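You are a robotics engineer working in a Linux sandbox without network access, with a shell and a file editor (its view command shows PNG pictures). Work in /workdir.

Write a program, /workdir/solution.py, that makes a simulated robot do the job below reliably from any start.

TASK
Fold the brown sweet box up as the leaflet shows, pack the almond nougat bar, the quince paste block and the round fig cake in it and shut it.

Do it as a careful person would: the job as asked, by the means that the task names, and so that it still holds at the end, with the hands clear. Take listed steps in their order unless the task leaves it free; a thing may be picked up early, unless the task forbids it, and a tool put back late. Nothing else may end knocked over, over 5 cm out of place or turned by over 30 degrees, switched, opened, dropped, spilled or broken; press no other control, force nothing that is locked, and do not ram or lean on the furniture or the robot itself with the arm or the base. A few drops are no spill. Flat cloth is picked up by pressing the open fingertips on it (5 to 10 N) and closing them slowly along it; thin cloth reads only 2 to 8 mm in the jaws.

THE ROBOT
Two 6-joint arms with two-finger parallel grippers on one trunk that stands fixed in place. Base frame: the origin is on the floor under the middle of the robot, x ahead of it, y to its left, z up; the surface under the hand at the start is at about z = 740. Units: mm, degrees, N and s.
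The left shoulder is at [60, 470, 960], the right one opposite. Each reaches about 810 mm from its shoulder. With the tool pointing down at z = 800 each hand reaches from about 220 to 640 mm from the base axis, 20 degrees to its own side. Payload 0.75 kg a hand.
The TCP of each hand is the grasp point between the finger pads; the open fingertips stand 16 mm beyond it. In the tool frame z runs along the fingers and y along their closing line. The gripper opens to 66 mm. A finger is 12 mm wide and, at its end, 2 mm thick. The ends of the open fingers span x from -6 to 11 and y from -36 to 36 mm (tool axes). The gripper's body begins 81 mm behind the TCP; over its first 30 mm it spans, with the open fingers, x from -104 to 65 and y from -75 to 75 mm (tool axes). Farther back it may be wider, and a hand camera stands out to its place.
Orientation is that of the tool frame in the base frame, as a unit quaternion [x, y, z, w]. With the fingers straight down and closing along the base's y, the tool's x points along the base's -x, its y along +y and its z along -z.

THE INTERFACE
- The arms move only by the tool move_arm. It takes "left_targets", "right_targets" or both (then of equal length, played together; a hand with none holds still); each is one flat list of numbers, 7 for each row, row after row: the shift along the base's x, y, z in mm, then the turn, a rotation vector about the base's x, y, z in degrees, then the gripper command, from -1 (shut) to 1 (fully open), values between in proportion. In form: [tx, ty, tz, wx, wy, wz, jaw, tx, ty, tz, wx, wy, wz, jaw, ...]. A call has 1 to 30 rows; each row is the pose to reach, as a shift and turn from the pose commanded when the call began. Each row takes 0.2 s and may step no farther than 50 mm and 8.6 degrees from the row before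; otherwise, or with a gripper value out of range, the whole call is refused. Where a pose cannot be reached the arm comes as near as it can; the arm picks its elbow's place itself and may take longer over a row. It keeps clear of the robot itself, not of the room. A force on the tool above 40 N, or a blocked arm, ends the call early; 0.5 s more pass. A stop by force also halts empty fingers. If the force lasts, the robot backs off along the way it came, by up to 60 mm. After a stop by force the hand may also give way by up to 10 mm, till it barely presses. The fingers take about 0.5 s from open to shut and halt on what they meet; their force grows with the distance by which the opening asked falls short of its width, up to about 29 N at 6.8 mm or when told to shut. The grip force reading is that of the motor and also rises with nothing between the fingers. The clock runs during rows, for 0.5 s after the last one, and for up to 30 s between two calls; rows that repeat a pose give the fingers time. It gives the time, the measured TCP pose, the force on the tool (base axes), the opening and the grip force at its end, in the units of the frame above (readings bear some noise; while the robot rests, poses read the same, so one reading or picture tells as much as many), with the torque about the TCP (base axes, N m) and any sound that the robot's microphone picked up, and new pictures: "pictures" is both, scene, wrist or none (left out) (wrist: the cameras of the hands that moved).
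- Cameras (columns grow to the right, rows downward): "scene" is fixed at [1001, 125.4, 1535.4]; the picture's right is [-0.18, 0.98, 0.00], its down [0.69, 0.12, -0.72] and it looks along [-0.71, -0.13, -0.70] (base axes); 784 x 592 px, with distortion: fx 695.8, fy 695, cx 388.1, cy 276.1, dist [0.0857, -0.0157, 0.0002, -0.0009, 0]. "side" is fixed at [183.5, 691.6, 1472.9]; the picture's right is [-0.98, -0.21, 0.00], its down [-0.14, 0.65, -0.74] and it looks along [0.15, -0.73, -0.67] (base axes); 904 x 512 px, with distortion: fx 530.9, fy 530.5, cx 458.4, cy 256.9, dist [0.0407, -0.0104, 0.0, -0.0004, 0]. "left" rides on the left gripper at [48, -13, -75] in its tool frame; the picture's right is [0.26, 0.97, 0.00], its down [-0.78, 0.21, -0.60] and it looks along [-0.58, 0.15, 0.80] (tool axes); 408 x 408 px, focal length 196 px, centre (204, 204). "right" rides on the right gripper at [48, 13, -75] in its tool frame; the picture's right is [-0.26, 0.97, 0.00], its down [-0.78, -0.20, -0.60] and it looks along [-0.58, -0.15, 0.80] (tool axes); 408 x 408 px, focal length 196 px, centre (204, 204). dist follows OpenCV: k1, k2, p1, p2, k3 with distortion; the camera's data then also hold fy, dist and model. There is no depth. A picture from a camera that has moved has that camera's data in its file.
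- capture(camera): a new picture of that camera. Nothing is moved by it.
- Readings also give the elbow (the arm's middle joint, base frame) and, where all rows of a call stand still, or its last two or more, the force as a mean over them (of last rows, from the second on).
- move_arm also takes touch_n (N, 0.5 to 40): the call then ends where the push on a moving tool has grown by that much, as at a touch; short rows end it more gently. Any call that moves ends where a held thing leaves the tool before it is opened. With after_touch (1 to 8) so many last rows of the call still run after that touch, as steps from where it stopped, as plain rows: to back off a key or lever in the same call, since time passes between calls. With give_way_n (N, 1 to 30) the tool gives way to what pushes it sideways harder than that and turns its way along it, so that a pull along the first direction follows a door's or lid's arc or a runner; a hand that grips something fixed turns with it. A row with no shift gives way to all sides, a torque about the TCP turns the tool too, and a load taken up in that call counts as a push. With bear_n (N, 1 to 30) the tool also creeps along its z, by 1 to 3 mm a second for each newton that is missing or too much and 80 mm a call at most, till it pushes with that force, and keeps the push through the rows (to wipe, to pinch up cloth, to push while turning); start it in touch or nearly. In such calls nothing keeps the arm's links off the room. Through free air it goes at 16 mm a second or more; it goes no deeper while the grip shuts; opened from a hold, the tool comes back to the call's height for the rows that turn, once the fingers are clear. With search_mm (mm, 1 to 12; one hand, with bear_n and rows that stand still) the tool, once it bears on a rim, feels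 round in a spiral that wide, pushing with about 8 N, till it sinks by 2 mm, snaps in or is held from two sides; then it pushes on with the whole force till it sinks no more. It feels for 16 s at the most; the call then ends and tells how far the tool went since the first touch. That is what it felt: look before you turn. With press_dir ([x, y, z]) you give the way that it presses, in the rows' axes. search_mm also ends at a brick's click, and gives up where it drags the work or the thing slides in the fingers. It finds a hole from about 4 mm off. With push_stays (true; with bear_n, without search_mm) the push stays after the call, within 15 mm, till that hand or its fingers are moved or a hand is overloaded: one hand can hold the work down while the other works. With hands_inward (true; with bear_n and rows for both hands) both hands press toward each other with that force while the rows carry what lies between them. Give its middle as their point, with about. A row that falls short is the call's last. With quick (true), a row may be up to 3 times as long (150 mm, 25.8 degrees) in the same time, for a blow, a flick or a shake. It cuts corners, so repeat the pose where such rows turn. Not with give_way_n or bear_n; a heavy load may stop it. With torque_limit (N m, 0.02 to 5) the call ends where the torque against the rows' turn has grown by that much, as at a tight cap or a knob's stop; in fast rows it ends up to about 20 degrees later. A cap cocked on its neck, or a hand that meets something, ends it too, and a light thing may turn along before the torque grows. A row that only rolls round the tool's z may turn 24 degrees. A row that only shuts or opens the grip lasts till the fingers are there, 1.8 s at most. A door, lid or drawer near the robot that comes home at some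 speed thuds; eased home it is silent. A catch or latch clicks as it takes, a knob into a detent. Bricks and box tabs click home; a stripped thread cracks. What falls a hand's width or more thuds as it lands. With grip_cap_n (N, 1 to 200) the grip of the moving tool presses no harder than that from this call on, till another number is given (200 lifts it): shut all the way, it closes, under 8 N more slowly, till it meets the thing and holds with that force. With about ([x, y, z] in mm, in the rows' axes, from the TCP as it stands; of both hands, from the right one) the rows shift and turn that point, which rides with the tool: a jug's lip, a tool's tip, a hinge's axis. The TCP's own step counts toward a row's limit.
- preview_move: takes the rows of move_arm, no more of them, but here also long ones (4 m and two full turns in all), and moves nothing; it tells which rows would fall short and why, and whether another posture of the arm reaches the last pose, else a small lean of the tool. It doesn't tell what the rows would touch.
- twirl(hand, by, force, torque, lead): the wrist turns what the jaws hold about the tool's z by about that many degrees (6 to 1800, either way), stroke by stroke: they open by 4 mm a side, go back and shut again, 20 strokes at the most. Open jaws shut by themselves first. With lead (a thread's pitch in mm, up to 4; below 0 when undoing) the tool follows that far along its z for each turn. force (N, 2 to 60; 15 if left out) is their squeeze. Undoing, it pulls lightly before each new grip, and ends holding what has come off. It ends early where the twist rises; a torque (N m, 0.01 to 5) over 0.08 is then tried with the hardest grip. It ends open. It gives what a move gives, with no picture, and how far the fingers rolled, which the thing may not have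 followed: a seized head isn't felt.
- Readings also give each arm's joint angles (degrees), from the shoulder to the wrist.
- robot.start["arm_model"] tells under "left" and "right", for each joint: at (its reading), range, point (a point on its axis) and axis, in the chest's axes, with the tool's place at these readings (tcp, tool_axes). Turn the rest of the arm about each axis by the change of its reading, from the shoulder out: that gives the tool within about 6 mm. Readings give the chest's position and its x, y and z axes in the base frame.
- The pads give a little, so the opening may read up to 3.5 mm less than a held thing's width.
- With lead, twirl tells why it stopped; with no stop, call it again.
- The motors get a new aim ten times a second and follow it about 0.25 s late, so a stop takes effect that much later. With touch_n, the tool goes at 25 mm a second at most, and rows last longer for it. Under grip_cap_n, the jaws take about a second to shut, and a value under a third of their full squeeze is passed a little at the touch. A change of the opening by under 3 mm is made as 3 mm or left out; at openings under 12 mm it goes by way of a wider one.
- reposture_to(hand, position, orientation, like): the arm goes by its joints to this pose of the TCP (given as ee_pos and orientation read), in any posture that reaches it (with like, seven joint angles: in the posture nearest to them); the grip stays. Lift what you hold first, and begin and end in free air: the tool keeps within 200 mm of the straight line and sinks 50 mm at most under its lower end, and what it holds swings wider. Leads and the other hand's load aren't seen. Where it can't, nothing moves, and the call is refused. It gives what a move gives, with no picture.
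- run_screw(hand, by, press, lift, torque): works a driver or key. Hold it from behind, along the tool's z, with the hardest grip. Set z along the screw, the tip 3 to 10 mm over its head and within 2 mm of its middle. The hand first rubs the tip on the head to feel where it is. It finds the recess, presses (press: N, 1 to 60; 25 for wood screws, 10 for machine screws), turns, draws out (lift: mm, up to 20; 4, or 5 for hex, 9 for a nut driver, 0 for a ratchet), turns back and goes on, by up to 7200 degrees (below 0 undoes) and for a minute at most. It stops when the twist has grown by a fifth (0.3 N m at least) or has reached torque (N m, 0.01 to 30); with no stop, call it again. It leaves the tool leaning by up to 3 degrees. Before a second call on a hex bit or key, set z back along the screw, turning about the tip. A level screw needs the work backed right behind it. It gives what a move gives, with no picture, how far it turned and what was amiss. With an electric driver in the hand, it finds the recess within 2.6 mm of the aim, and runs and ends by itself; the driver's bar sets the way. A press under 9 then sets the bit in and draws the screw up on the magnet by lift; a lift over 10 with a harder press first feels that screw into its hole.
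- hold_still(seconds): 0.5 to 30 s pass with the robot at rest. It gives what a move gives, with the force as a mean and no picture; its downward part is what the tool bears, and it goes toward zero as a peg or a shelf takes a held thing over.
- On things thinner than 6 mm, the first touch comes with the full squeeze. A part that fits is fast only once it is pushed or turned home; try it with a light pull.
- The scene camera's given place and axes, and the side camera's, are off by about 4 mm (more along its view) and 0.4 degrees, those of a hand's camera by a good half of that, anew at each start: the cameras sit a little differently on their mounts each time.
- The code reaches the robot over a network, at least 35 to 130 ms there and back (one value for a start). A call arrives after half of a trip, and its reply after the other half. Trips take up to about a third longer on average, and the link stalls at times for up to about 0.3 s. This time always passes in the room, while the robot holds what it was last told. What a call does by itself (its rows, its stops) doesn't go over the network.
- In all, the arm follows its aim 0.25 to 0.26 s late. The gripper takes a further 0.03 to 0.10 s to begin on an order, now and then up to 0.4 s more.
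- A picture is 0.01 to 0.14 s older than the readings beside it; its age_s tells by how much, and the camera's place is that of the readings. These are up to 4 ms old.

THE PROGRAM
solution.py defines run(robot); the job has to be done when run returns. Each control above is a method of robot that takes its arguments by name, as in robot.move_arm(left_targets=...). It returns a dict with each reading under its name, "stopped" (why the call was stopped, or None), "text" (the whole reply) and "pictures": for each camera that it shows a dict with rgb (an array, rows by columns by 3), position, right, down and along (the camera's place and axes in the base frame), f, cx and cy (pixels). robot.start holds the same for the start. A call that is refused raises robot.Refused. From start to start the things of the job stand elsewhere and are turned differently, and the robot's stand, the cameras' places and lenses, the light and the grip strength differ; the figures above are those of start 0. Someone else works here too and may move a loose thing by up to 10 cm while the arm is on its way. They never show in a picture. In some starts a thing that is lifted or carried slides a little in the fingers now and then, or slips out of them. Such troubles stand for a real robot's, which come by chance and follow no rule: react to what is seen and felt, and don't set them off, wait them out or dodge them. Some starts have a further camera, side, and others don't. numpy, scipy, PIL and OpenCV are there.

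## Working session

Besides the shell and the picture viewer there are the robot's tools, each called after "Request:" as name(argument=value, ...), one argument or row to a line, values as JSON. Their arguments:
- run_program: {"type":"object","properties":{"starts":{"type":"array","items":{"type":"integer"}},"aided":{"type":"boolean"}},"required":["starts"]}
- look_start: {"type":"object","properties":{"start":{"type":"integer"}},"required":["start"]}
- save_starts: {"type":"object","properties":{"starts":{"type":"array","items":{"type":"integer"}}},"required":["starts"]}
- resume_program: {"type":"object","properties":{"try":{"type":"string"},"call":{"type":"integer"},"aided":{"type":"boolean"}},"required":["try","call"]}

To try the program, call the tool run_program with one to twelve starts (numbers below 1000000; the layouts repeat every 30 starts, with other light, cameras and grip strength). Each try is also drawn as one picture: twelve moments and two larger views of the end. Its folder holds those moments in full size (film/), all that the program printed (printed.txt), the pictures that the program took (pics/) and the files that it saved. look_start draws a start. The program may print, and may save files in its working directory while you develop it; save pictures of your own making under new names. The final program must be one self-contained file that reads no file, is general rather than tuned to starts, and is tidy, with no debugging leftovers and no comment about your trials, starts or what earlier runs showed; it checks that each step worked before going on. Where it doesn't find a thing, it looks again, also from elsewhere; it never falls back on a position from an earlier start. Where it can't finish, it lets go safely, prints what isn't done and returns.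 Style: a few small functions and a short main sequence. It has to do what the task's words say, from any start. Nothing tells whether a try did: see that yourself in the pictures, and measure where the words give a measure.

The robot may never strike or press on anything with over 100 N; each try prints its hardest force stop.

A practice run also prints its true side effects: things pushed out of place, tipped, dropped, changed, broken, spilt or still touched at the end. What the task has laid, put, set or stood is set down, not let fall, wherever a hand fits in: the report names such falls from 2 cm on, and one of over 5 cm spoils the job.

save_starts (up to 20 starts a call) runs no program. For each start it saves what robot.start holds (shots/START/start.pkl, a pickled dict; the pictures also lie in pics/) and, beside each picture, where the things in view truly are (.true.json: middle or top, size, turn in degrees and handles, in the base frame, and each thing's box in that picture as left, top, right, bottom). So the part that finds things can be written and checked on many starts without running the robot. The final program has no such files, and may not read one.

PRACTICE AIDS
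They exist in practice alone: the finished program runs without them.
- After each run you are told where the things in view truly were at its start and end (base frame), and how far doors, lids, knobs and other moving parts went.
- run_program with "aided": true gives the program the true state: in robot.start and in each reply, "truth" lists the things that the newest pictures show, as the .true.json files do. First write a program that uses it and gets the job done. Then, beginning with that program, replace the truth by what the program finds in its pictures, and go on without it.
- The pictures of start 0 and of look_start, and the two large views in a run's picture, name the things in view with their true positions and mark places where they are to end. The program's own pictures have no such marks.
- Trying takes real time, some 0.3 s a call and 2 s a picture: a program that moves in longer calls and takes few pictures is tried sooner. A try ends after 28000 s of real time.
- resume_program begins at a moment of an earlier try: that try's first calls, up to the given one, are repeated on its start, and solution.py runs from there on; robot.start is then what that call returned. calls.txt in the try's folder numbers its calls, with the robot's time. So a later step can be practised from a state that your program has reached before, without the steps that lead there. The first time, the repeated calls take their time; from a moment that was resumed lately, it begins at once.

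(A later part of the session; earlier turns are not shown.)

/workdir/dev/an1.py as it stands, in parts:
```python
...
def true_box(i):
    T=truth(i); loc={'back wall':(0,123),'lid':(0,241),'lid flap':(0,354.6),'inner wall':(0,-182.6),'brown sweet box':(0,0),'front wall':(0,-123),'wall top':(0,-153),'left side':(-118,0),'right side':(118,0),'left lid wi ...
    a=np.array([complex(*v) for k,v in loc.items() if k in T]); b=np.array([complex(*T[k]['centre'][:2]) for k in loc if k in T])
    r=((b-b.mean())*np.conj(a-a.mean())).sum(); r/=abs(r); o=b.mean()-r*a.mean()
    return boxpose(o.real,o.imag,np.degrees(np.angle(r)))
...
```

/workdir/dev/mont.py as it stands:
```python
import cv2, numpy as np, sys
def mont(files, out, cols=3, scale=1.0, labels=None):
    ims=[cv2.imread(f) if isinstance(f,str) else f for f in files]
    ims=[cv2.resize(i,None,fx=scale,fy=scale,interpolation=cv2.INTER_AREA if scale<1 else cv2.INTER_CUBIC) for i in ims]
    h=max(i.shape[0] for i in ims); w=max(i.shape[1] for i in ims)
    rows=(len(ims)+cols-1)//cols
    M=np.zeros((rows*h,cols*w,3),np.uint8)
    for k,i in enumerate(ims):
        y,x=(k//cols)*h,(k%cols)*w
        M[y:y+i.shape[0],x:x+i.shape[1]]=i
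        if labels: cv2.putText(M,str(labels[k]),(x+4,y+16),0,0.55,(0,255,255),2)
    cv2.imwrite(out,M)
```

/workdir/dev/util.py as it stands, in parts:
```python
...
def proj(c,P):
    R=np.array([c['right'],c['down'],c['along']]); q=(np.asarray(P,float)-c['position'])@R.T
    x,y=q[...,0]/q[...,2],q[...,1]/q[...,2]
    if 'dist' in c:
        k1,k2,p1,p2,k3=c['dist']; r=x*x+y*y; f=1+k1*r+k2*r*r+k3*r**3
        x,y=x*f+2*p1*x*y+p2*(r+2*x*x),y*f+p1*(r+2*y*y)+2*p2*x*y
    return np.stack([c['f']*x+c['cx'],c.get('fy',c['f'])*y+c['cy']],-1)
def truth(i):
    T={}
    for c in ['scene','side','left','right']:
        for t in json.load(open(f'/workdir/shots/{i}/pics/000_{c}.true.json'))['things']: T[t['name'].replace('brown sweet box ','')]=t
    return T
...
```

```bash
mkdir -p /workdir/src; cd /workdir
cat > src/a_geom.py <<'E'
import cv2
import numpy as np
from scipy.ndimage import gaussian_filter1d, map_coordinates, minimum_filter1d
from scipy.spatial.transform import Rotation

# ------------------------------------------------------------------ geometry (mm, degrees)

X, Y, Z = np.eye(3)
TABLE = 740.0
HANDS = ("left", "right")


def unit(v):
    return np.asarray(v, float) / np.linalg.norm(v)


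def rot(axis, degrees):
    return cv2.Rodrigues(unit(axis) * np.radians(degrees))[0]


def from_rotvec(degrees):
    return cv2.Rodrigues(np.radians(np.asarray(degrees, float)))[0]


def rotvec(R):
    return Rotation.from_matrix(R).as_rotvec(degrees=True)


def pose(R=np.eye(3), p=(0, 0, 0)):
    T = np.eye(4)
    T[:3, :3], T[:3, 3] = R, p
    return T


def inv(T):
    return pose(T[:3, :3].T, -T[:3, 3] @ T[:3, :3])


def turn_about(point, axis, degrees):
    R = rot(axis, degrees)
    return pose(R, point - R @ point)


def apply(T, points):
    return np.asarray(points, float) @ T[:3, :3].T + T[:3, 3]


def nudged(T, step):
    """T shifted by step[:3] and turned about its own origin by step[3:], in base axes."""
    return pose(from_rotvec(step[3:]) @ T[:3, :3], T[:3, 3] + step[:3])


def step_between(A, B):
    return np.r_[B[:3, 3] - A[:3, 3], rotvec(B[:3, :3] @ A[:3, :3].T)]


def in_polygon(polygon, points):
    x, y = points[:, 0, None], points[:, 1, None]
    a = np.asarray(polygon, float)
    b = np.roll(a, -1, 0)
    across = a[:, 0] + (y - a[:, 1]) * (b[:, 0] - a[:, 0]) / (b[:, 1] - a[:, 1] + 1e-9)
    return (((a[:, 1] > y) != (b[:, 1] > y)) & (x < across)).sum(1) % 2 == 1


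class Chain:
    """The kinematics of one arm."""

    JOINTS = [0, 1, 3, 4, 5, 6]

    def __init__(self, start, hand):
        model, chest = start["arm_model"][hand], np.array(start["chest position"])
        self.at, self.limits, points, axes = (
            np.array(model[key])[self.JOINTS] for key in ("at", "range", "point", "axis"))
        self.points, self.axes = points + chest, np.array([unit(a) for a in axes])
        axes = Rotation.from_matrix(np.array(model["tool_axes"]).T).as_matrix()
        self.tool = pose(axes, np.array(model["tcp"]) + chest)

    def links(self, q):
        """The tool's pose, and a point on each joint's axis with that axis."""
        T, points, axes = np.eye(4), [], []
        for point, axis, turn in zip(self.points, self.axes, q - self.at):
            points.append(apply(T, point))
            axes.append(T[:3, :3] @ axis)
            T = T @ turn_about(point, axis, turn)
        return T @ self.tool, np.array(points), np.array(axes)

    def fk(self, q):
        return self.links(q)[0]

    def jacobian(self, q):
        T, points, axes = self.links(q)
        return T, np.vstack([np.radians(np.cross(axes, T[:3, 3] - points)).T, axes.T])

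    def ik(self, T, q):
        """The joint angles near q that give the pose T, or None."""
        q = np.array(q, float)
        for _ in range(40):
            here, J = self.jacobian(q)
            miss = step_between(here, T)
            if np.abs(miss).max() < 0.02:
                return q
            step = np.linalg.solve(J.T @ J + 1e-3 * np.eye(6), J.T @ miss)
            q += step * min(1, 20 / np.abs(step).max())
        return None

    def margin(self, q):
        return min((q - self.limits[:, 0]).min(), (self.limits[:, 1] - q).min())


E
cat > src/b_model.py <<'E'
# ------------------------------------------------------------------ the blank
# Box frame: origin in the middle of the bottom panel, Y toward the lid, Z up.

CARD = 3.0


def both_sides(half):
    return half + [(-x, y) for x, y in half[::-1]]


def mirrored(outline, sx, sy=1):
    return [(sx * x, sy * y) for x, y in outline][::sx * sy]


def blank_panels():
    """name: (parent, point on the crease, crease axis, outline lying flat, anticlockwise)."""
    ear = [(94.5, 93), (142.5, 93), (142.5, 136), (133, 153.3), (94.5, 153.3)]
    wing = [(87, 153), (100.5, 158.5), (114.5, 174), (131.5, 205), (131.5, 308), (87, 326)]
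    inner = [(33, -208.5), (35, -211.5), (65, -211.5), (67, -208.5), (85.5, -208.5), (88, -156.5)]
    side = [(91.5, -93), (144.5, -93), (144.5, 93), (91.5, 93)]
    panels = {
        "base": (None, 0 * X, X, both_sides([(91.5, -96.5), (91.5, 96.5)])),
        "front": ("base", -96.5 * Y, -X, both_sides([(91.5, -149.5), (91.5, -96.5)])),
        "top": ("front", -149.5 * Y, -X, both_sides([(88, -156.5), (88, -149.5)])),
        "inner": ("top", -156.5 * Y, -X, both_sides(inner)),
        "back": ("base", 96.5 * Y, X, both_sides([(91.5, 96.5), (91.5, 149.5)])),
        "lid": ("back", 149.5 * Y, X, both_sides([(87, 149.5), (87, 332.5)])),
        "flap": ("lid", 332.5 * Y, X, both_sides([(82, 332.5), (70.5, 376.5)])),
    }
    for s, tag in ((1, "R"), (-1, "L")):
        panels["side" + tag] = ("base", s * 91.5 * X, -s * Y, mirrored(side, s))
        panels["earF" + tag] = ("side" + tag, -93 * Y, -X, mirrored(ear, s, -1))
        panels["earB" + tag] = ("side" + tag, 93 * Y, X, mirrored(ear, s))
        panels["wing" + tag] = ("lid", s * 87 * X, -s * Y, mirrored(wing, s))
    return panels


PANELS = blank_panels()
NAMES = list(PANELS)
FOLDS = NAMES[1:]


def panel_frames(box, angles):
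    """For each panel, the map from flat-blank coordinates to the base frame."""
    frames = {"base": box}
    for name in FOLDS:
        parent, point, axis, _ = PANELS[name]
        frames[name] = frames[parent] @ turn_about(point, axis, angles.get(name, 0))
    return frames


def carried_by(fold, name):
    return name is not None and (name == fold or carried_by(fold, PANELS[name][0]))


CUT, SLIT, CREASE = range(3)


def blank_marks(spacing=5):
    """Points along the cuts, slits and creases: rows of x, y, outward normal, kind, panel."""
    def on_card(p):
        return any(in_polygon(panel[3], p[None])[0] for panel in PANELS.values())

    marks = [(s * x, -91.2, 0, 1, SLIT, 0) for s in (1, -1) for x in range(35, 66, 4)]
    for index, (name, (parent, point, axis, outline)) in enumerate(PANELS.items()):
        corners = np.array(outline, float)
        for a, b in zip(corners, np.roll(corners, -1, 0)):
            normal, count = unit([b[1] - a[1], a[0] - b[0]]), int(np.linalg.norm(b - a) / spacing)
            for p in a + np.outer((np.arange(count) + 0.5) / max(count, 1), b - a):
                if not on_card(p + 0.5 * normal):
                    marks.append((*p, *normal, CUT, index))
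                    if name.startswith("ear") and on_card(p + 6 * normal):
                        marks.append((*(p + 1.5 * normal), *normal, SLIT, index))
                elif parent and abs((p - point[:2]) @ normal) < 0.1:
                    marks.append((*p, *normal, CREASE, index))
    return np.array(marks)


MARKS = blank_marks()
CARRIES = np.array([[carried_by(fold, name) for fold in FOLDS] for name in NAMES])


E
cat > src/c_vision.py <<'E'
# ------------------------------------------------------------------ seeing


def camera_pose(picture):
    axes = np.array([picture["right"], picture["down"], picture["along"]]).T
    return pose(Rotation.from_matrix(axes).as_matrix(), picture["position"])


def project(picture, camera, points):
    q = (points - camera[:3, 3]) @ camera[:3, :3]
    depth = np.maximum(q[..., 2], 5)
    x, y = q[..., 0] / depth, q[..., 1] / depth
    if "dist" in picture:
        k1, k2, p1, p2, k3 = picture["dist"]
        r = np.minimum(x * x + y * y, 1.5)
        bend = 1 + k1 * r + k2 * r * r + k3 * r ** 3
        x, y = (x * bend + 2 * p1 * x * y + p2 * (r + 2 * x * x),
                y * bend + p1 * (r + 2 * y * y) + 2 * p2 * x * y)
    return np.stack([picture["f"] * x + picture["cx"],
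                     picture.get("fy", picture["f"]) * y + picture["cy"]], -1)


def first_hit(frames, eye, points):
    """How far along each ray (0 at the eye, 1 at the point) card is first met, and which panel."""
    reach, which = np.full(len(points), np.inf), np.full(len(points), -1)
    for index, name in enumerate(NAMES):
        back = inv(frames[name])
        e, d = apply(back, eye), (points - eye) @ back[:3, :3].T
        t = (np.sign(e[2]) * CARD / 2 - e[2]) / (d[:, 2] + 1e-9)
        hit = (t > 0) & (t < reach) & in_polygon(PANELS[name][3], e + t[:, None] * d)
        reach[hit], which[hit] = t[hit], index
    return reach, which


class View:
    """One picture, with the arm's joint readings if its camera rides on a hand."""

    def __init__(self, name, picture, q=None):
        self.name, self.picture, self.q = name, picture, q
        self.read = camera_pose(picture)
        rgb = picture["rgb"].astype(np.float32)
        red, green, blue = np.moveaxis(np.log(rgb + 12), 2, 0)
        self.channels = red - green, green - blue, np.log(rgb.mean(2) + 10), rgb.max(2)

    def profiles(self, uv, normal, offsets):
        along = np.c_[-normal[:, 1], normal[:, 0]][:, None]
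        line = uv[:, None] + offsets[:, None] * normal[:, None]
        lines = np.array([line + k * along for k in (-1.5, 0, 1.5)])
        return [map_coordinates(c, [lines[..., 1], lines[..., 0]], order=1, mode="nearest").mean(0)
                for c in self.channels]


def visible_marks(view, camera, frames, angles):
    """The marks that should show: their rows, places, pixels and outward normals in the picture."""
    eye, kind, panel = camera[:3, 3], MARKS[:, 4], MARKS[:, 5].astype(int)
    F = np.array([frames[name] for name in NAMES])[panel]
    points = np.einsum("nij,nj->ni", F[:, :3, :2], MARKS[:, :2]) + F[:, :3, 3]
    outward, face = np.einsum("nij,nj->ni", F[:, :3, :2], MARKS[:, 2:4]), F[:, :3, 2]
    facing = np.sign(((eye - points) * face).sum(1))
    rim_shows = (kind == CUT) & (((eye - points) * outward).sum(1) > 0)
    points = points + face * (CARD / 2 * np.where(rim_shows, -facing, facing))[:, None]
    distance = np.linalg.norm(points - eye, axis=1)
    across = np.cross(np.cross(face, outward), points - eye)
    across *= (np.sign((across * outward).sum(1)) / (np.linalg.norm(across, axis=1) + 1e-9))[:, None]
    uv = project(view.picture, camera, points)
    normal = project(view.picture, camera, points + np.cross(face, outward)) - uv
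    normal = np.c_[normal[:, 1], -normal[:, 0]] / (np.linalg.norm(normal, axis=1)[:, None] + 1e-9)
    normal *= np.sign(((project(view.picture, camera, points + across) - uv) * normal).sum(1))[:, None]
    size = np.array(view.channels[0].shape[::-1])
    shown = ((points - eye) @ camera[:3, 2] > 20) & (uv > 3).all(1) & (uv < size - 4).all(1)
    reach, which = first_hit(frames, eye, points)
    shown &= (reach > 1 - 4 / distance) | (which == panel)
    pixel = (distance / view.picture["f"])[:, None]
    beyond = [first_hit(frames, eye, points + across * np.maximum(k * pixel, k))[1] for k in (2.5, 5)]
    bent = np.abs([0] + [angles[name] for name in FOLDS])[panel] > 8
    shown &= np.where(kind == CUT, (beyond[0] < 0) & (beyond[1] < 0), (facing > 0) & ~bent)
    return MARKS[shown], points[shown], uv[shown], normal[shown]


def find_marks(view, kind, uv, normal, span):
    """Search along each normal for its mark; gives which were found, and where."""
    offsets = np.arange(-span - 6, span + 6.1, 0.5)
    red, _, light, value = view.profiles(uv, normal, offsets)
    lit = minimum_filter1d(value, 13) > 55
    cut = -gaussian_filter1d(red, 2.5, order=1) * 6.3 / 0.06 * lit
    cut *= np.roll(red, 6, 1) > -0.03
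    flanks = np.minimum(np.roll(red, 12, 1), np.roll(red, -12, 1)) > -0.02
    slit = gaussian_filter1d(light, 2.5, order=2) * 80 * flanks
    crease = gaussian_filter1d(light, 5, order=2) * 2400
    crease *= (minimum_filter1d(red, 25) > -0.02) & (minimum_filter1d(value, 25) > 70)
    score = np.choose(kind.astype(int)[:, None], [cut, slit, crease])[:, 12:-12]
    offsets = offsets[12:-12]
    best = (np.minimum(score, 4 + score / 20) * np.exp(-0.5 * (offsets / span) ** 2)).argmax(1)
    inner, rows = np.clip(best, 1, len(offsets) - 2), np.arange(len(best))
    a, b, c = (score[rows, inner + k] for k in (-1, 0, 1))
    shift = offsets[inner] + np.clip(0.25 * (a - c) / (a - 2 * b + c - 1e-9), -1, 1)
    return (b > 1) & (best == inner), uv + shift[:, None] * normal


class World:
    """What is known of the box, the arms' joint errors and the cameras' mounts, with its spread."""

    SPREADS = {
        "box": [30, 30, 0.3, 0.05, 0.05, 8], "folds": [0.05] * len(FOLDS),
        "left joints": [1.5, 1.2, 1.5, 3, 3, 3.5], "right joints": [1.5, 1.2, 1.5, 3, 3, 3.5],
        "left": [2, 2, 2, 0.3, 0.3, 0.3], "right": [2, 2, 2, 0.3, 0.3, 0.3],
        "scene": [5, 5, 5, 0.4, 0.4, 0.4], "side": [5, 5, 5, 0.4, 0.4, 0.4],
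        "left play": [0.7] * 3 + [0.15] * 3, "right play": [0.7] * 3 + [0.15] * 3,
    }

    def __init__(self, chains):
        self.chains = chains
        ends = np.cumsum([len(s) for s in self.SPREADS.values()])
        self.part = {k: np.arange(e - len(s), e) for (k, s), e in zip(self.SPREADS.items(), ends)}
        self.x = np.zeros(ends[-1])
        self.cov = np.diag(np.concatenate(list(self.SPREADS.values())) ** 2)

    def __getitem__(self, key):
        return self.x[self.part[key]]

    def reset(self, index, value, spread):
        self.x[index] = value
        self.cov[index, :] = self.cov[:, index] = 0
        self.cov[index, index] = np.square(spread)

    def expect(self, **folds):
        """Give folds a new guess, each as (angle, spread)."""
        for name, (angle, spread) in folds.items():
            self.reset(self.part["folds"][FOLDS.index(name)], angle, spread)

    def loosen(self, shift, turn):
        index = self.part["box"][[0, 1, 5]]
        self.cov[index, index] += np.square([shift, shift, turn])

    @property
    def box(self):
        x = self["box"]
        return pose(from_rotvec([x[3], x[4], 0]) @ rot(Z, x[5]), x[:3])

    @property
    def angles(self):
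        return dict(zip(FOLDS, self["folds"]))

    @property
    def frames(self):
        return panel_frames(self.box, self.angles)

    def correction(self, hand, q):
        """The map from where a hand is read to where it is."""
        return self.chains[hand].fk(q + self[hand + " joints"]) @ inv(self.chains[hand].fk(q))

    def camera(self, view):
        mount = self[view.name]
        camera = view.read @ pose(from_rotvec(mount[3:]), mount[:3])
        if view.q is None:
            return camera
        return nudged(self.correction(view.name, view.q) @ camera, self[view.name + " play"])

    def slopes(self, view, camera, frames, points, panel, normal):
        """How each point's distance from its mark in the picture changes with the state."""
        uv = project(view.picture, camera, points)
        g = np.array([((project(view.picture, camera, points + 0.1 * a) - uv) * normal).sum(1) * 10
                      for a in (X, Y, Z)]).T

        def turning(point, axes):
            return np.radians(np.cross(points - point, g) @ np.transpose(axes))

        J = np.zeros((len(points), len(self.x)))
        J[:, self.part["box"]] = np.c_[g, turning(self["box"][:3], np.eye(3))]
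        for k, name in enumerate(FOLDS):
            F, (_, point, axis, _) = frames[name], PANELS[name]
            J[:, self.part["folds"][k]] = turning(apply(F, point), F[:3, :3] @ axis) * CARRIES[panel, k]
        J[:, self.part[view.name]] = -np.c_[g @ camera[:3, :3], turning(camera[:3, 3], camera[:3, :3].T)]
        if view.q is not None:
            J[:, self.part[view.name + " play"]] = -np.c_[g, turning(camera[:3, 3], np.eye(3))]
            _, pivots, axes = self.chains[view.name].links(view.q + self[view.name + " joints"])
            J[:, self.part[view.name + " joints"]] = -np.array(list(map(turning, pivots, axes))).T
        return J, uv

    def observe(self, views, rounds=7):
        """Fit the state to these pictures, narrowing the search round by round."""
        for hand in HANDS:
            self.reset(self.part[hand + " play"], 0, self.SPREADS[hand + " play"])
        prior, known, spread = self.x.copy(), np.linalg.inv(self.cov), self.cov
        for step in range(rounds):
            found, frames = [], self.frames
            for view in views:
                camera = self.camera(view)
                marks, points, uv, normal = visible_marks(view, camera, frames, self.angles)
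                panel = marks[:, 5].astype(int)
                J, _ = self.slopes(view, camera, frames, points, panel, normal)
                doubt = np.sqrt(np.einsum("ni,ij,nj->n", J, spread, J))
                span = np.clip(2.2 * doubt * 0.62 ** step, 2.5, 40)
                usable = span < np.array([99, 20, 9])[marks[:, 4].astype(int)]
                seen, where = np.zeros(len(span), bool), uv.copy()
                for low, high in ((0, 3), (3, 5), (5, 9), (9, 16), (16, 26), (26, 40)):
                    pick = usable & (span > low) & (span <= high)
                    if pick.any():
                        seen[pick], where[pick] = find_marks(view, marks[pick, 4], uv[pick], normal[pick], high)
                miss = ((uv - where) * normal).sum(1)
                found.append((J[seen], miss[seen], span[seen], marks[seen]))
                view.tally = marks, seen & (np.abs(miss) < 1.5), uv, where
            J, miss, span, marks = (np.concatenate(part) for part in zip(*found))
            move = np.zeros(len(self.x))
            for _ in range(6):
                weight = np.where(marks[:, 4] == CREASE, 0.3, 1) / (0.45 * span) ** 2
                weight /= 1 + ((miss + J @ move) / (0.25 * span)) ** 2
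                H = known + J.T @ (J * weight[:, None])
                move = -np.linalg.solve(H, J.T @ (weight * miss) + known @ (self.x - prior))
            self.x += move
        self.cov = np.linalg.inv(H)


E
cat > dev/lib.py <<'E'
import glob,os
for _f in sorted(glob.glob('/workdir/src/[a-y]_*.py')): exec(compile(open(_f).read(),_f,'exec'))
import pickle,json,time
from mont import mont
np.set_printoptions(suppress=True,precision=1,linewidth=170)
def draw(view,camera,frames,sc=1,col=(0,0,255),marks=True,lines=True):
    c=view.picture
    im=cv2.resize(c['rgb'][:,:,::-1],None,fx=sc,fy=sc,interpolation=cv2.INTER_CUBIC)
    if lines:
      for n,(_,_,_,poly) in PANELS.items():
        P=np.c_[poly,np.zeros(len(poly))]
        for a,b in zip(P,np.roll(P,-1,0)):
            W=apply(frames[n],np.linspace(a,b,12)); W=W[(W-camera[:3,3])@camera[:3,2]>10]
            if len(W)>1:
                uv=np.clip((project(c,camera,W)+.5)*sc-.5,-5000,5000)
                cv2.polylines(im,[(uv*16).astype(np.int32)],False,col,1,cv2.LINE_AA,4)
    if marks and hasattr(view,'tally'):
        m,ok,uv,wh=view.tally[:4]
        for o,u in zip(ok,uv): cv2.circle(im,tuple(((u+.5)*sc).astype(int).tolist()),1,(255,0,0) if o else (0,255,255),-1)
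    return im
def truthd(things):
    mp={'brown sweet box':'base','back wall':'back','front wall':'front','wall top':'top','inner wall':'inner','lid':'lid','lid flap':'flap','left side':'sideL','right side':'sideR','left lid wing':'wingL','right lid wing':'wingR','left back ear':'earBL','right back ear':'earBR','left front ear':'earFL','right front ear':'earFR'}
    return {mp.get(t['name'].replace('brown sweet box ',''),t['name']):t for t in things}
def start_truth(i):
    T={}
    for c in ['scene','side','left','right']: T.update(truthd(json.load(open(f'/workdir/shots/{i%30}/pics/000_{c}.true.json'))['things']))
    return T
def true_box(i):
    T=start_truth(i); loc={'back':(0,123),'lid':(0,241),'flap':(0,354.6),'inner':(0,-182.6),'base':(0,0),'front':(0,-123),'top':(0,-153),'sideL':(-118,0),'sideR':(118,0),'wingL':(-107.8,244.7),'wingR':(107.8,244.7),'earBL':(-118,122.5),'earBR':(118,122.5),'earFL':(-118,-122.5)}
    a=np.array([complex(*v) for k,v in loc.items() if k in T]); b=np.array([complex(*T[k]['centre'][:2]) for k in loc if k in T])
    r=((b-b.mean())*np.conj(a-a.mean())).sum(); r/=abs(r); o=b.mean()-r*a.mean()
    return np.array([o.real,o.imag,741.5,0,0,np.degrees(np.angle(r))])
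E
cd dev; cat > an3.py <<'E'
from lib import *
for st in(6,21):
    s=pickle.load(open(f'../shots/{st}/start.pkl','rb')); log=pickle.load(open(f'../runs/004_start{st}/log.pkl','rb'))
    ch={h:Chain(s,h) for h in HANDS}; w=World(ch); tb=true_box(st); w.reset(w.part['box'],tb+[4,-3,0,0,0,1],[8,8,.3,.05,.05,2])
    t=time.time(); w.observe([View(n,s['pictures'][n]) for n in('scene','side')]); print(time.time()-t,w['box']-tb)
    for k,(h,T,q,jaw,r) in enumerate(log):
        if not r['pictures']: continue
        v=View(h,r['pictures'][h],np.array(r[h+'_joint angles'])[Chain.JOINTS]); t=time.time(); w.observe([v])
        if k%17 in(1,2,3,4,8,16): print(h,round(time.time()-t,2),v.tally[1].sum(),len(v.tally[1]),w['box']-tb,w[h+' joints'],w[h],w[h+' play'])
E
python3 an3.py
```

```text
0.8668310642242432 [ 0.7  0.3  0.   0.  -0.   0. ]
left 0.25 216 403 [-0.3  0.5  0.   0.  -0.   0. ] [-0.6  0.1 -0.3  1.9  0.7 -3. ] [ 0.3  0.1 -0.1 -0.  -0.  -0. ] [ 0. -0.  0. -0.  0. -0.]
left 0.28 348 510 [-2.4  0.7  0.   0.  -0.   0. ] [-0.6 -0.1  0.3  2.1  0.2 -2.9] [-0.8  0.6  0.4  0.1 -0.1  0. ] [ 0.1 -0.2 -0.4  0.   0.1  0.1]
left 0.23 195 372 [-2.2  1.  -0.   0.  -0.   0. ] [-0.7 -0.   0.3  2.2  0.2 -3.1] [-0.9  0.7  0.2  0.1 -0.   0. ] [ 0.  -0.1 -0.6  0.  -0.  -0.1]
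left 0.24 179 438 [-2.4  0.6 -0.   0.  -0.   0. ] [-0.6 -0.   0.2  2.2  0.2 -3. ] [-0.7  0.6  0.3  0.1 -0.   0. ] [ 0.1  0.1  0.1 -0.  -0.   0.1]
left 0.22 279 355 [-2.4  0.2 -0.   0.  -0.   0. ] [-0.6 -0.2  0.1  2.3  0.6 -2.9] [-0.2 -0.2  2.6  0.   0.1  0.1] [ 0.1 -0.5 -0.1 -0.   0.   0. ]
left 0.29 295 549 [-2.  -0.1 -0.   0.  -0.   0. ] [-0.7 -0.2  0.1  2.3  0.6 -3. ] [-0.8 -0.1  3.  -0.   0.1  0.1] [ 0.2  0.6  0.1 -0.   0.  -0.1]
right 0.49 500 742 [-2.8 -0.5  0.   0.  -0.  -0. ] [-1.8  0.8 -0.8  4.1  3.6  3.5] [-0.2  0.7  0.6  0.1  0.   0.1] [ 0.1 -0.  -0.   0.   0.   0. ]
right 0.39 403 726 [-3.3 -0.8 -0.   0.  -0.  -0.1] [-1.7  0.9 -1.1  4.2  3.5  3.4] [-1.8 -0.1 -0.6  0.1 -0.   0. ] [ 0.2  0.1 -0.1  0.  -0.   0.1]
right 0.24 225 357 [-3.8 -1.   0.1 -0.  -0.  -0.2] [-1.5  0.8 -1.2  3.3  3.5  4.4] [-1.6 -0.6 -0.5 -0.2  0.2  0.2] [ 0.4  0.1  0.2  0.  -0.1 -0. ]
right 0.18 241 412 [-3.8 -1.   0.1 -0.  -0.  -0.2] [-1.5  0.7 -1.1  3.2  3.5  4.4] [-1.6 -0.6 -0.3 -0.2  0.2  0.3] [ 0.3 -0.  -0.   0.1 -0.  -0.1]
right 0.19 315 465 [-4.1 -0.2  0.1 -0.  -0.  -0.3] [-1.3  0.5 -0.9  3.1  3.2  4.8] [-1.5 -0.8  0.  -0.1  0.3  0.3] [-0.2 -0.2 -0.1 -0.1  0.2  0.1]
right 0.21 363 613 [-4.4 -0.1  0.2 -0.1 -0.1 -0.4] [-1.1  0.5 -0.9  2.9  3.1  5.2] [-1.9 -0.9 -0.7 -0.1  0.3  0.4] [ 0.3  0.7 -0.   0.2  0.1  0.1]
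0.8960254192352295 [ 2.9 -1.5  0.  -0.   0.  -0. ]
left 0.27 199 356 [ 1.2  2.5  0.  -0.   0.  -0. ] [ 1.3  1.  -0.7 -4.5  0.4  3.7] [ 0.9  0.9  0.6  0.1  0.  -0. ] [ 0.1 -0.2 -0.   0.  -0.   0. ]
left 0.33 391 613 [ 1.2  2.8  0.  -0.   0.  -0.1] [ 1.2  1.1 -0.7 -4.5  0.   3.7] [-0.8  1.4 -0.1  0.2 -0.1 -0.1] [ 0.1  0.   0.5  0.  -0.   0.1]
left 0.24 211 411 [ 1.2  3.4 -0.  -0.   0.  -0.1] [ 1.1  1.1 -0.6 -4.3  0.   3.4] [-1.   1.6 -0.6  0.3  0.   0. ] [-0.2  0.  -0.1  0.1  0.  -0.2]
left 0.25 155 439 [ 0.3  3.5 -0.  -0.   0.  -0.1] [ 1.   0.9 -0.4 -4.2  0.   3.3] [-1.   1.   0.3  0.3  0.   0. ] [ 0.5  0.4 -0.7  0.1 -0.   0. ]
left 0.26 240 390 [ 0.7  4.5 -0.1 -0.1  0.  -0.1] [ 0.8  0.7 -0.1 -4.   0.   3. ] [-1.   1.   1.5  0.4  0.2  0.2] [ 0.3 -0.  -0.1  0.1  0.   0. ]
left 0.21 212 460 [-1.   4.6 -0.1 -0.1  0.1 -0.1] [ 0.8  0.5  0.2 -3.9  0.1  2.9] [-1.1  0.4  1.8  0.3  0.3  0.2] [ 0.4 -0.3  0.9 -0.  -0.   0.1]
right 0.29 520 763 [-0.5  4.9 -0.  -0.1  0.1 -0. ] [ 0.6 -0.5  0.6  1.  -1.8 -1.2] [-0.1 -0.5 -0.3 -0.1  0.   0. ] [-0.1 -0.  -0.   0.  -0.  -0. ]
right 0.26 422 711 [-0.6  4.8 -0.1 -0.1  0.1 -0. ] [ 0.5 -0.3  0.2  0.5 -1.5 -0.9] [-0.3 -2.  -1.3 -0.1  0.1  0.1] [ 0.2 -0.  -0.  -0.  -0.   0.1]
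right 0.25 289 450 [-0.5  4.8 -0.1 -0.1  0.1 -0. ] [ 0.4 -0.2  0.3  1.  -1.7 -1.4] [-0.3 -1.7 -1.9  0.1  0.1  0.1] [-0.2  0.  -0.  -0.   0.   0. ]
right 0.28 314 555 [ 0.3  5.3 -0.1 -0.1  0.1  0.1] [ 0.3 -0.1  0.1  1.1 -1.6 -1.6] [-0.7 -1.7 -1.5  0.1  0.1  0.1] [ 0.  -0.5 -0.1 -0.   0.   0. ]
right 0.24 397 641 [ 1.2  5.5 -0.1 -0.1  0.1  0.2] [ 0.2  0.2 -0.2  1.1 -1.4 -1.8] [-1.2 -1.6 -2.2  0.   0.1  0.1] [-0.3 -0.4  0.  -0.   0.  -0.2]
right 0.26 429 737 [ 1.1  5.  -0.2 -0.1  0.1  0.2] [ 0.2  0.2 -0.2  1.  -1.4 -1.9] [-1.8 -1.8 -2.5 -0.   0.1  0.1] [ 0.1 -0.1  0.1 -0.   0.1  0. ]
```

```bash
cd /workdir; python3 - <<'E'
import re
s=open('src/c_vision.py').read()
s=s.replace('''        "left": [2, 2, 2''','''        "left foot": [1.5] * 3 + [0.2] * 3, "right foot": [1.5] * 3 + [0.2] * 3,
        "left": [2, 2, 2''')
s=s.replace('''        return self.chains[hand].fk(q + self[hand + " joints"]) @ inv(self.chains[hand].fk(q))
''','''        chain = self.chains[hand]
        return self.foot(hand) @ chain.fk(q + self[hand + " joints"]) @ inv(chain.fk(q))

    def foot(self, hand):
        """How the arm as a whole stands off its nominal place."""
        shoulder = pose(p=self.chains[hand].points[1])
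        return nudged(shoulder, self[hand + " foot"]) @ inv(shoulder)
''')
s=s.replace('''            J[:, self.part[view.name + " joints"]]''','''            J[:, self.part[view.name + " foot"]] = -np.c_[g, turning(pivots[1], np.eye(3))]
            J[:, self.part[view.name + " joints"]]''')
open('src/c_vision.py','w').write(s)
E
cat > src/d_motion.py <<'E'
# ------------------------------------------------------------------ moving

TIP = np.array([2.5, 0, 16.0])  # the middle of the fingertips in the tool frame
OPEN = 66.0


class Failed(Exception):
    """A step that cannot be finished."""


def tool(tip, along, closing, finger=0.0):
    """The tool pose with its fingers along `along`, and the fingertip at tool y = finger on `tip`."""
    z = unit(along)
    y = unit(closing - (closing @ z) * z)
    R = np.array([np.cross(y, z), y, z]).T
    return pose(R, np.asarray(tip, float) - R @ (TIP + finger * Y))


def between(A, B, share):
    return nudged(A, step_between(A, B) * share)


class Arm:
    """One arm: its readings, the pose last commanded, and where it truly is."""

    def __init__(self, hand, world, start):
        self.hand, self.world, self.chain = hand, world, world.chains[hand]
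        self.update(start)
        self.commanded, self.gap, self.aim_q = self.read, OPEN, self.q
        self.bias = np.zeros(6)
        self.goal = self.true

    def update(self, reply):
        hand = self.hand
        self.q = np.array(reply[hand + "_joint angles"])[Chain.JOINTS]
        self.read = pose(Rotation.from_quat(reply[hand + "_orientation"]).as_matrix(), reply[hand + "_ee_pos"])
        self.width, self.force = reply[hand + "_grip_width"], np.array(reply[hand + "_ft_force"])

    @property
    def true(self):
        return self.world.correction(self.hand, self.q) @ self.read

    def solve(self, T, q):
        """The joint readings near q at which the tool truly is at T, or None if out of reach."""
        error = self.world[self.hand + " joints"]
        q = self.chain.ik(inv(self.world.foot(self.hand)) @ T, q + error)
        return q - error if q is not None and self.chain.margin(q - error) > 0.3 else None

    def command_for(self, T):
        q = self.solve(nudged(T, self.bias), self.aim_q)
        if q is None:
            raise Failed(f"the {self.hand} hand cannot reach {T[:3, 3].round()}")
        self.aim_q = q
        return self.chain.fk(q)


class Rig:
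    """The robot with what it knows of its world."""

    def __init__(self, robot):
        self.robot = robot
        self.world = World({hand: Chain(robot.start, hand) for hand in HANDS})
        self.arms = {hand: Arm(hand, self.world, robot.start) for hand in HANDS}
        self.fixed = [name for name in robot.start["pictures"] if name not in HANDS]

    def move(self, paths, speed=25, rest=0, **options):
        """Take arms through waypoints (true pose, finger gap), at most `speed` mm a row."""
        arms = list(paths)
        rows = {arm: [] for arm in arms}
        last = {arm: (arm.commanded, arm.gap) for arm in arms}
        for waypoints in zip(*paths.values()):
            spans = [step_between(arm.goal, T) for arm, (T, _) in zip(arms, waypoints)]
            count = max(max(np.linalg.norm(s[:3]) / speed, np.linalg.norm(s[3:]) / 7) for s in spans)
            count = int(count) + 1
            for arm, (T, gap) in zip(arms, waypoints):
                for share in np.arange(1, count + 1) / count:
                    rows[arm].append((arm.command_for(between(arm.goal, T, share)),
                                      last[arm][1] + (gap - last[arm][1]) * share))
                arm.goal, last[arm] = T, rows[arm][-1]
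        rows = {arm: r + r[-1:] * rest for arm, r in rows.items()}
        for first in range(0, len(rows[arms[0]]), 30):
            reply = self.send({arm: r[first:first + 30] for arm, r in rows.items()}, **options)
            if reply["stopped"]:
                break
        return reply

    def send(self, rows, **options):
        targets = {arm.hand + "_targets": [float(v) for T, gap in r for v in (
            *step_between(arm.commanded, T), np.clip(2 * gap / OPEN - 1, -1, 1))] for arm, r in rows.items()}
        reply = self.robot.move_arm(**targets, **options)
        for arm in self.arms.values():
            arm.update(reply)
        for arm, r in rows.items():
            arm.commanded, arm.gap = r[-1]
            if reply["stopped"]:
                arm.commanded, arm.aim_q, arm.goal, arm.bias = arm.read, arm.q, arm.true, np.zeros(6)
        return reply

    def go(self, arm, T, gap=None, **options):
        return self.move({arm: [(T, arm.gap if gap is None else gap)]}, **options)

    def settle(self, arm, within=1.0, tries=5, free=(1, 1, 1)):
        """Lean the command against sag and friction till the fingertips are at their goal."""
        for _ in range(tries):
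            miss = step_between(arm.true @ pose(p=TIP), arm.goal @ pose(p=TIP))
            miss[:3] *= free
            if np.linalg.norm(miss[:3]) < within:
                return True
            arm.bias += miss * [1, 1, 1, 0.5, 0.5, 0.5]
            self.go(arm, arm.goal)
        return False

    def view(self, name):
        picture = self.robot.capture(camera=name)["pictures"][name]
        return View(name, picture, self.arms[name].q if name in HANDS else None)


E
cat >> dev/lib.py <<'E'
class Dev(Rig):
    def __init__(s,robot):
        super().__init__(robot); s.f=open('log.txt','w',buffering=1); s.t0=time.time(); s.n=0; s.calls=[]; s.shots=[]; s.time=0
        s.L,s.R=s.arms['left'],s.arms['right']
    def log(s,*a): print(f'[{s.n} t={s.time} w={time.time()-s.t0:.0f}]',*a,file=s.f)
    def send(s,rows,**o):
        r=super().send(rows,**o); s.n+=1; s.time=r['time_s']
        for a in rows:
            s.calls.append((a.hand,[x[0] for x in rows[a]],a.q,a.aim_q,a.read,a.force))
            s.log(' ',a.hand[0],len(rows[a]),'tip',apply(inv(s.world.box)@a.true,TIP),'miss',step_between(a.goal@pose(p=TIP),a.true@pose(p=TIP)),'bias',a.bias[:3],'w',a.width,'F',a.force,r['stopped'] or '',[l for l in r['text'].split('\n') if 'sound' in l.lower() or 'reach' in l or 'heard' in l] or '')
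        return r
    def view(s,name):
        r=s.robot.capture(camera=name); s.n+=1
        v=View(name,r['pictures'][name],s.arms[name].q if name in HANDS else None); v.truth=truthd(r.get('truth') or []); v.n=s.n
        v.state=(s.world.x.copy(),s.world.cov.copy(),{h:(a.true,a.width) for h,a in s.arms.items()})
        pickle.dump((v.name,v.picture,v.q,v.truth,v.state),open(f'v{s.n:04d}_{name}.pkl','wb'))
        return v
    def snap(s,label,*names):
        T={}
        for n in names:
            v=s.view(n); T.update(v.truth); s.shots.append((f'{s.n} {label}',v))
        b=T.get('base',{})
        s.log('SNAP',label,b.get('centre'),b.get('yaw'),b.get('tilt'),{k:t['now'] for k,t in T.items() if abs(t.get('now',0))>0.5})
        return T
    def sheet(s,cols=4):
        ims=[]
        for l,v in s.shots:
            im=v.picture['rgb'][:,:,::-1]
            if v.q is None:
                c=project(v.picture,v.read,apply(s.world.box,[0,40,20])); d=np.linalg.norm(v.read[:3,3]-s.world.box[:3,3]); k=408/(560*v.picture['f']/d)
                im=cv2.warpAffine(im,np.array([[k,0,204-k*c[0]],[0,k,204-k*c[1]]]),(408,408),flags=cv2.INTER_CUBIC)
            ims.append(im.copy())
        if ims: mont(ims,'sheet.png',cols,1,[l for l,v in s.shots])
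        pickle.dump(s.calls,open('calls.pkl','wb'))
def guard(robot,f):
    import traceback
    g=Dev(robot)
    try: f(g)
    except Exception: g.log(traceback.format_exc()); print(traceback.format_exc()[-600:])
    g.sheet()
DOWN=np.diag([-1.,1,-1])
def calibrate0(g,st):
    w=g.world; w.reset(w.part['box'],true_box(st),[3,3,.3,.05,.05,1])
    w.observe([View(n,g.robot.start['pictures'][n]) for n in g.fixed])
    P=[([340,150,900],25,10,20),([380,110,840],15,-15,100),([300,130,830],35,15,60),([340,90,850],30,-10,0)]
    g.move({a:[(pose(DOWN,[330,sg*330,980]),66)] for a,sg in((g.L,1),(g.R,-1))},speed=45)
    for a,sg in((g.L,1),(g.R,-1)):
        for p,t,u,v in P:
            g.go(a,pose(rot(X,-sg*t)@rot(Y,u)@rot(Z,-sg*v)@DOWN,np.array(p)*[1,sg,1]),speed=45,rest=1); w.observe([g.view(a.hand)])
        g.go(a,pose(DOWN,[330,sg*280,900]),speed=45)
    g.log('box',w['box'],'err',w['box']-true_box(st),[(h,w[h+' joints'],w[h]) for h in HANDS])
E
cat > solution.py <<'E'
import sys; sys.path.insert(0,'/workdir/dev')
from lib import *
def main(g):
    calibrate0(g,6)
    L,R=g.L,g.R
    for roll in(0,45,90,135,180):
      for gap in ((66,0) if roll in(0,90) else (66,)):
        g.go(R,pose(rot(Z,roll-90)@DOWN,[330,-70,850]),gap,speed=45,rest=2)
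        if roll==0 and gap: 
            g.go(L,tool([330,110,900],unit([0,-1,-1.6]),-X),66,speed=40)
            g.go(L,tool([330,70,860],unit([0,-1,-1.4]),-X),66,speed=40,rest=2)
        g.snap(f'{roll} {gap}','left')
    g.snap('own','right')
def run(robot): guard(robot,main)
E
```

```text
(no output)
```

Request:
run_program(
  starts=[6],
)

```text
start 6: the program ran to its end; ended at 19 s after 13 calls; force stops 0; side effects: none; picture: runs/005_start6/film.png
truly, at the start (base frame, mm): brown sweet box middle [371.0, 5.0, 741.0], turned 17.0 degrees; almond nougat bar middle [253.0, -414.0, 750.0], turned -140.0 degrees; brown sweet box inside top [371.0, 6.0, 743.0], turned 17.0 degrees; quince paste block middle [533.0, -410.0, 751.0], turned 126.0 degrees; round fig cake middle [490.0, 460.0, 751.0], turned -57.0 degrees; brown sweet box back wall middle [334.0, 122.0, 741.0], turned to -0.0 degrees (shut 90.0, open 0.0); brown sweet box left back ear middle [222.0, 86.0, 741.0], turned to 0.0 degrees (shut 90.0, open 0.0); brown sweet box right back ear middle [447.0, 157.0, 741.0], turned to 0.0 degrees (shut 90.0, open 0.0); brown sweet box lid middle [298.0, 235.0, 741.0], turned to 0.0 degrees (shut 90.0, open 0.0); brown sweet box left side middle [258.0, -31.0, 741.0], turned to 0.0 degrees (shut 90.0, open 0.0); brown sweet box right side middle [484.0, 40.0, 741.0], turned to 0.0 degrees (shut 90.0, open 0.0); brown sweet box left lid wing middle [195.0, 206.0, 741.0], turned to 0.0 degrees (shut 90.0, open 0.0); brown sweet box right lid wing middle [400.0, 271.0, 741.0], turned to 0.0 degrees (shut 90.0, open 0.0); brown sweet box inner wall middle [426.0, -169.0, 741.0], turned to -0.0 degrees (shut 90.0, open 0.0);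 brown sweet box wall top middle [417.0, -141.0, 741.0], turned to -0.0 degrees (shut 90.0, open 0.0); brown sweet box left front ear middle [295.0, -148.0, 741.0], turned to -0.0 degrees (shut 90.0, open 0.0)
truly, at the end (base frame, mm): brown sweet box middle [371.0, 5.0, 741.0], turned 17.0 degrees; almond nougat bar middle [253.0, -414.0, 750.0], turned -140.0 degrees; brown sweet box inside top [371.0, 6.0, 743.0], turned 17.0 degrees; quince paste block middle [533.0, -410.0, 751.0], turned 126.0 degrees; round fig cake middle [490.0, 460.0, 751.0], turned -57.0 degrees; brown sweet box left front ear middle [295.0, -148.0, 741.0], turned to -0.0 degrees (shut 90.0, open 0.0); brown sweet box lid middle [298.0, 235.0, 741.0], turned to 0.0 degrees (shut 90.0, open 0.0); brown sweet box right lid wing middle [400.0, 271.0, 741.0], turned to 0.0 degrees (shut 90.0, open 0.0); brown sweet box wall top middle [417.0, -141.0, 741.0], turned to -0.0 degrees (shut 90.0, open 0.0); brown sweet box front wall middle [408.0, -113.0, 741.0], turned to -0.0 degrees (shut 90.0, open 0.0); brown sweet box lid flap middle [264.0, 343.0, 741.0], turned to 0.0 degrees (shut 90.0, open 0.0); brown sweet box inner wall middle [426.0, -169.0, 741.0], turned to -0.0 degrees (shut 90.0, open 0.0); brown sweet box left side middle [258.0, -31.0, 741.0], turned to 0.0 degrees (shut 90.0, open 0.0); brown sweet box left lid wing middle [195.0, 206.0, 741.0], turned to 0.0 degrees (shut 90.0, open 0.0); brown sweet box back wall middle [334.0, 122.0, 741.0], turned to -0.0 degrees (shut 90.0, open 0.0); brown sweet box right back ear middle [447.0, 157.0, 741.0], turned to 0.0 degrees (shut 90.0, open 0.0)
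truly, parts that move: brown sweet box back wall turns from 90 (shut) to 0 (open) degrees: -0 at the start, -0 to -0 on the way, -0 at the end; brown sweet box left back ear turns from 90 (shut) to 0 (open) degrees: 0 at the start, 0 to 0 on the way, 0 at the end; brown sweet box right back ear turns from 90 (shut) to 0 (open) degrees: 0 at the start, 0 to 0 on the way, 0 at the end; brown sweet box lid turns from 90 (shut) to 0 (open) degrees: 0 at the start, 0 to 0 on the way, 0 at the end; brown sweet box left side turns from 90 (shut) to 0 (open) degrees: 0 at the start, 0 to 0 on the way, 0 at the end; brown sweet box right side turns from 90 (shut) to 0 (open) degrees: 0 at the start, 0 to 0 on the way, 0 at the end; brown sweet box left lid wing turns from 90 (shut) to 0 (open) degrees: 0 at the start, 0 to 0 on the way, 0 at the end; brown sweet box right lid wing turns from 90 (shut) to 0 (open) degrees: 0 at the start, 0 to 0 on the way, 0 at the end
File "/workdir/src/d_motion.py", line 82, in move
    reply = self.send({arm: r[first:first + 30] for arm, r in rows.items()}, **options)
  File "/workdir/dev/lib.py", line 39, in send
    r=super().send(rows,**o); s.n+=1; s.time=r['time_s']
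  File "/workdir/src/d_motion.py", line 90, in send
    reply = self.robot.move_arm(**targets, **options)
           ~~~~~~~~~~~~^^
Refused: row 1 steps farther than a row can; nothing moved
```

```bash
cd /workdir; python3 - <<'E'
s=open('src/d_motion.py').read()
a=s.index("    def move(self, paths"); b=s.index("    def send(self")
s=s[:a]+'''    def move(self, paths, speed=25, rest=0, **options):
        """Take arms through waypoints (true pose, finger gap), at most `speed` mm a row."""
        rows = {arm: [] for arm in paths}
        at = {arm: (arm.aimed, arm.gap) for arm in paths}
        for waypoints in zip(*paths.values()):
            ends = {arm: (nudged(T, arm.bias), gap) for arm, (T, gap) in zip(paths, waypoints)}
            spans = np.array([step_between(at[arm][0], ends[arm][0]) for arm in paths])
            count = 1 + int(max(np.linalg.norm(spans[:, :3], axis=1).max() / speed,
                                np.linalg.norm(spans[:, 3:], axis=1).max() / 7))
            for arm in paths:
                (A, a), (B, b) = at[arm], ends[arm]
                rows[arm] += [(arm.command_for(between(A, B, share)), a + (b - a) * share)
                              for share in np.arange(1, count + 1) / count]
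            at = ends
        for arm in paths:
            arm.goal = paths[arm][-1][0]
            rows[arm] += rows[arm][-1:] * rest
        for first in range(0, len(rows[arm]), 30):
            reply = self.send({arm: r[first:first + 30] for arm, r in rows.items()}, **options)
            if reply["stopped"]:
                break
        return reply

'''+s[b:]
s=s.replace('''    def solve(self''','''    @property
    def aimed(self):
        return self.world.correction(self.hand, self.aim_q) @ self.commanded

    def solve(self''').replace("q = self.solve(nudged(T, self.bias), self.aim_q)","q = self.solve(T, self.aim_q)")
open('src/d_motion.py','w').write(s)
E
```

```text
(no output)
```

Request:
run_program(
  starts=[6],
)

```text
start 6: the program ran to its end; ended at 53 s after 36 calls; force stops 0; side effects: none; picture: runs/006_start6/film.png
truly, at the start (base frame, mm): brown sweet box middle [371.0, 5.0, 741.0], turned 17.0 degrees; almond nougat bar middle [253.0, -414.0, 750.0], turned -140.0 degrees; brown sweet box inside top [371.0, 6.0, 743.0], turned 17.0 degrees; quince paste block middle [533.0, -410.0, 751.0], turned 126.0 degrees; round fig cake middle [490.0, 460.0, 751.0], turned -57.0 degrees; brown sweet box back wall middle [334.0, 122.0, 741.0], turned to -0.0 degrees (shut 90.0, open 0.0); brown sweet box left back ear middle [222.0, 86.0, 741.0], turned to 0.0 degrees (shut 90.0, open 0.0); brown sweet box right back ear middle [447.0, 157.0, 741.0], turned to 0.0 degrees (shut 90.0, open 0.0); brown sweet box lid middle [298.0, 235.0, 741.0], turned to 0.0 degrees (shut 90.0, open 0.0); brown sweet box left side middle [258.0, -31.0, 741.0], turned to 0.0 degrees (shut 90.0, open 0.0); brown sweet box right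 side middle [484.0, 40.0, 741.0], turned to 0.0 degrees (shut 90.0, open 0.0); brown sweet box left lid wing middle [195.0, 206.0, 741.0], turned to 0.0 degrees (shut 90.0, open 0.0); brown sweet box right lid wing middle [400.0, 271.0, 741.0], turned to 0.0 degrees (shut 90.0, open 0.0); brown sweet box inner wall middle [426.0, -169.0, 741.0], turned to -0.0 degrees (shut 90.0, open 0.0); brown sweet box wall top middle [417.0, -141.0, 741.0], turned to -0.0 degrees (shut 90.0, open 0.0); brown sweet box left front ear middle [295.0, -148.0, 741.0], turned to -0.0 degrees (shut 90.0, open 0.0)
truly, at the end (base frame, mm): brown sweet box middle [371.0, 5.0, 741.0], turned 17.0 degrees; almond nougat bar middle [253.0, -414.0, 750.0], turned -140.0 degrees; brown sweet box inside top [371.0, 6.0, 743.0], turned 17.0 degrees; quince paste block middle [533.0, -410.0, 751.0], turned 126.0 degrees; round fig cake middle [490.0, 460.0, 751.0], turned -57.0 degrees; brown sweet box left front ear middle [295.0, -148.0, 741.0], turned to -0.0 degrees (shut 90.0, open 0.0); brown sweet box back wall middle [334.0, 122.0, 741.0], turned to -0.0 degrees (shut 90.0, open 0.0); brown sweet box front wall middle [408.0, -113.0, 741.0], turned to -0.0 degrees (shut 90.0, open 0.0); brown sweet box left side middle [258.0, -31.0, 741.0], turned to 0.0 degrees (shut 90.0, open 0.0); brown sweet box wall top middle [417.0, -141.0, 741.0], turned to -0.0 degrees (shut 90.0, open 0.0); brown sweet box inner wall middle [426.0, -169.0, 741.0], turned to -0.0 degrees (shut 90.0, open 0.0); brown sweet box left back ear middle [222.0, 86.0, 741.0], turned to 0.0 degrees (shut 90.0, open 0.0); brown sweet box right back ear middle [447.0, 157.0, 741.0], turned to 0.0 degrees (shut 90.0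, open 0.0); brown sweet box lid middle [298.0, 235.0, 741.0], turned to 0.0 degrees (shut 90.0, open 0.0); brown sweet box right side middle [484.0, 40.0, 741.0], turned to 0.0 degrees (shut 90.0, open 0.0); brown sweet box right front ear middle [520.0, -77.0, 741.0], turned to -0.0 degrees (shut 90.0, open 0.0)
truly, parts that move: brown sweet box back wall turns from 90 (shut) to 0 (open) degrees: -0 at the start, -0 to -0 on the way, -0 at the end; brown sweet box left back ear turns from 90 (shut) to 0 (open) degrees: 0 at the start, 0 to 0 on the way, 0 at the end; brown sweet box right back ear turns from 90 (shut) to 0 (open) degrees: 0 at the start, 0 to 0 on the way, 0 at the end; brown sweet box lid turns from 90 (shut) to 0 (open) degrees: 0 at the start, 0 to 0 on the way, 0 at the end; brown sweet box left side turns from 90 (shut) to 0 (open) degrees: 0 at the start, 0 to 0 on the way, 0 at the end; brown sweet box right side turns from 90 (shut) to 0 (open) degrees: 0 at the start, 0 to 0 on the way, 0 at the end; brown sweet box left lid wing turns from 90 (shut) to 0 (open) degrees: 0 at the start, 0 to 0 on the way, 0 at the end; brown sweet box right lid wing turns from 90 (shut) to 0 (open) degrees: 0 at the start, 0 to 0 on the way, 0 at the end
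```

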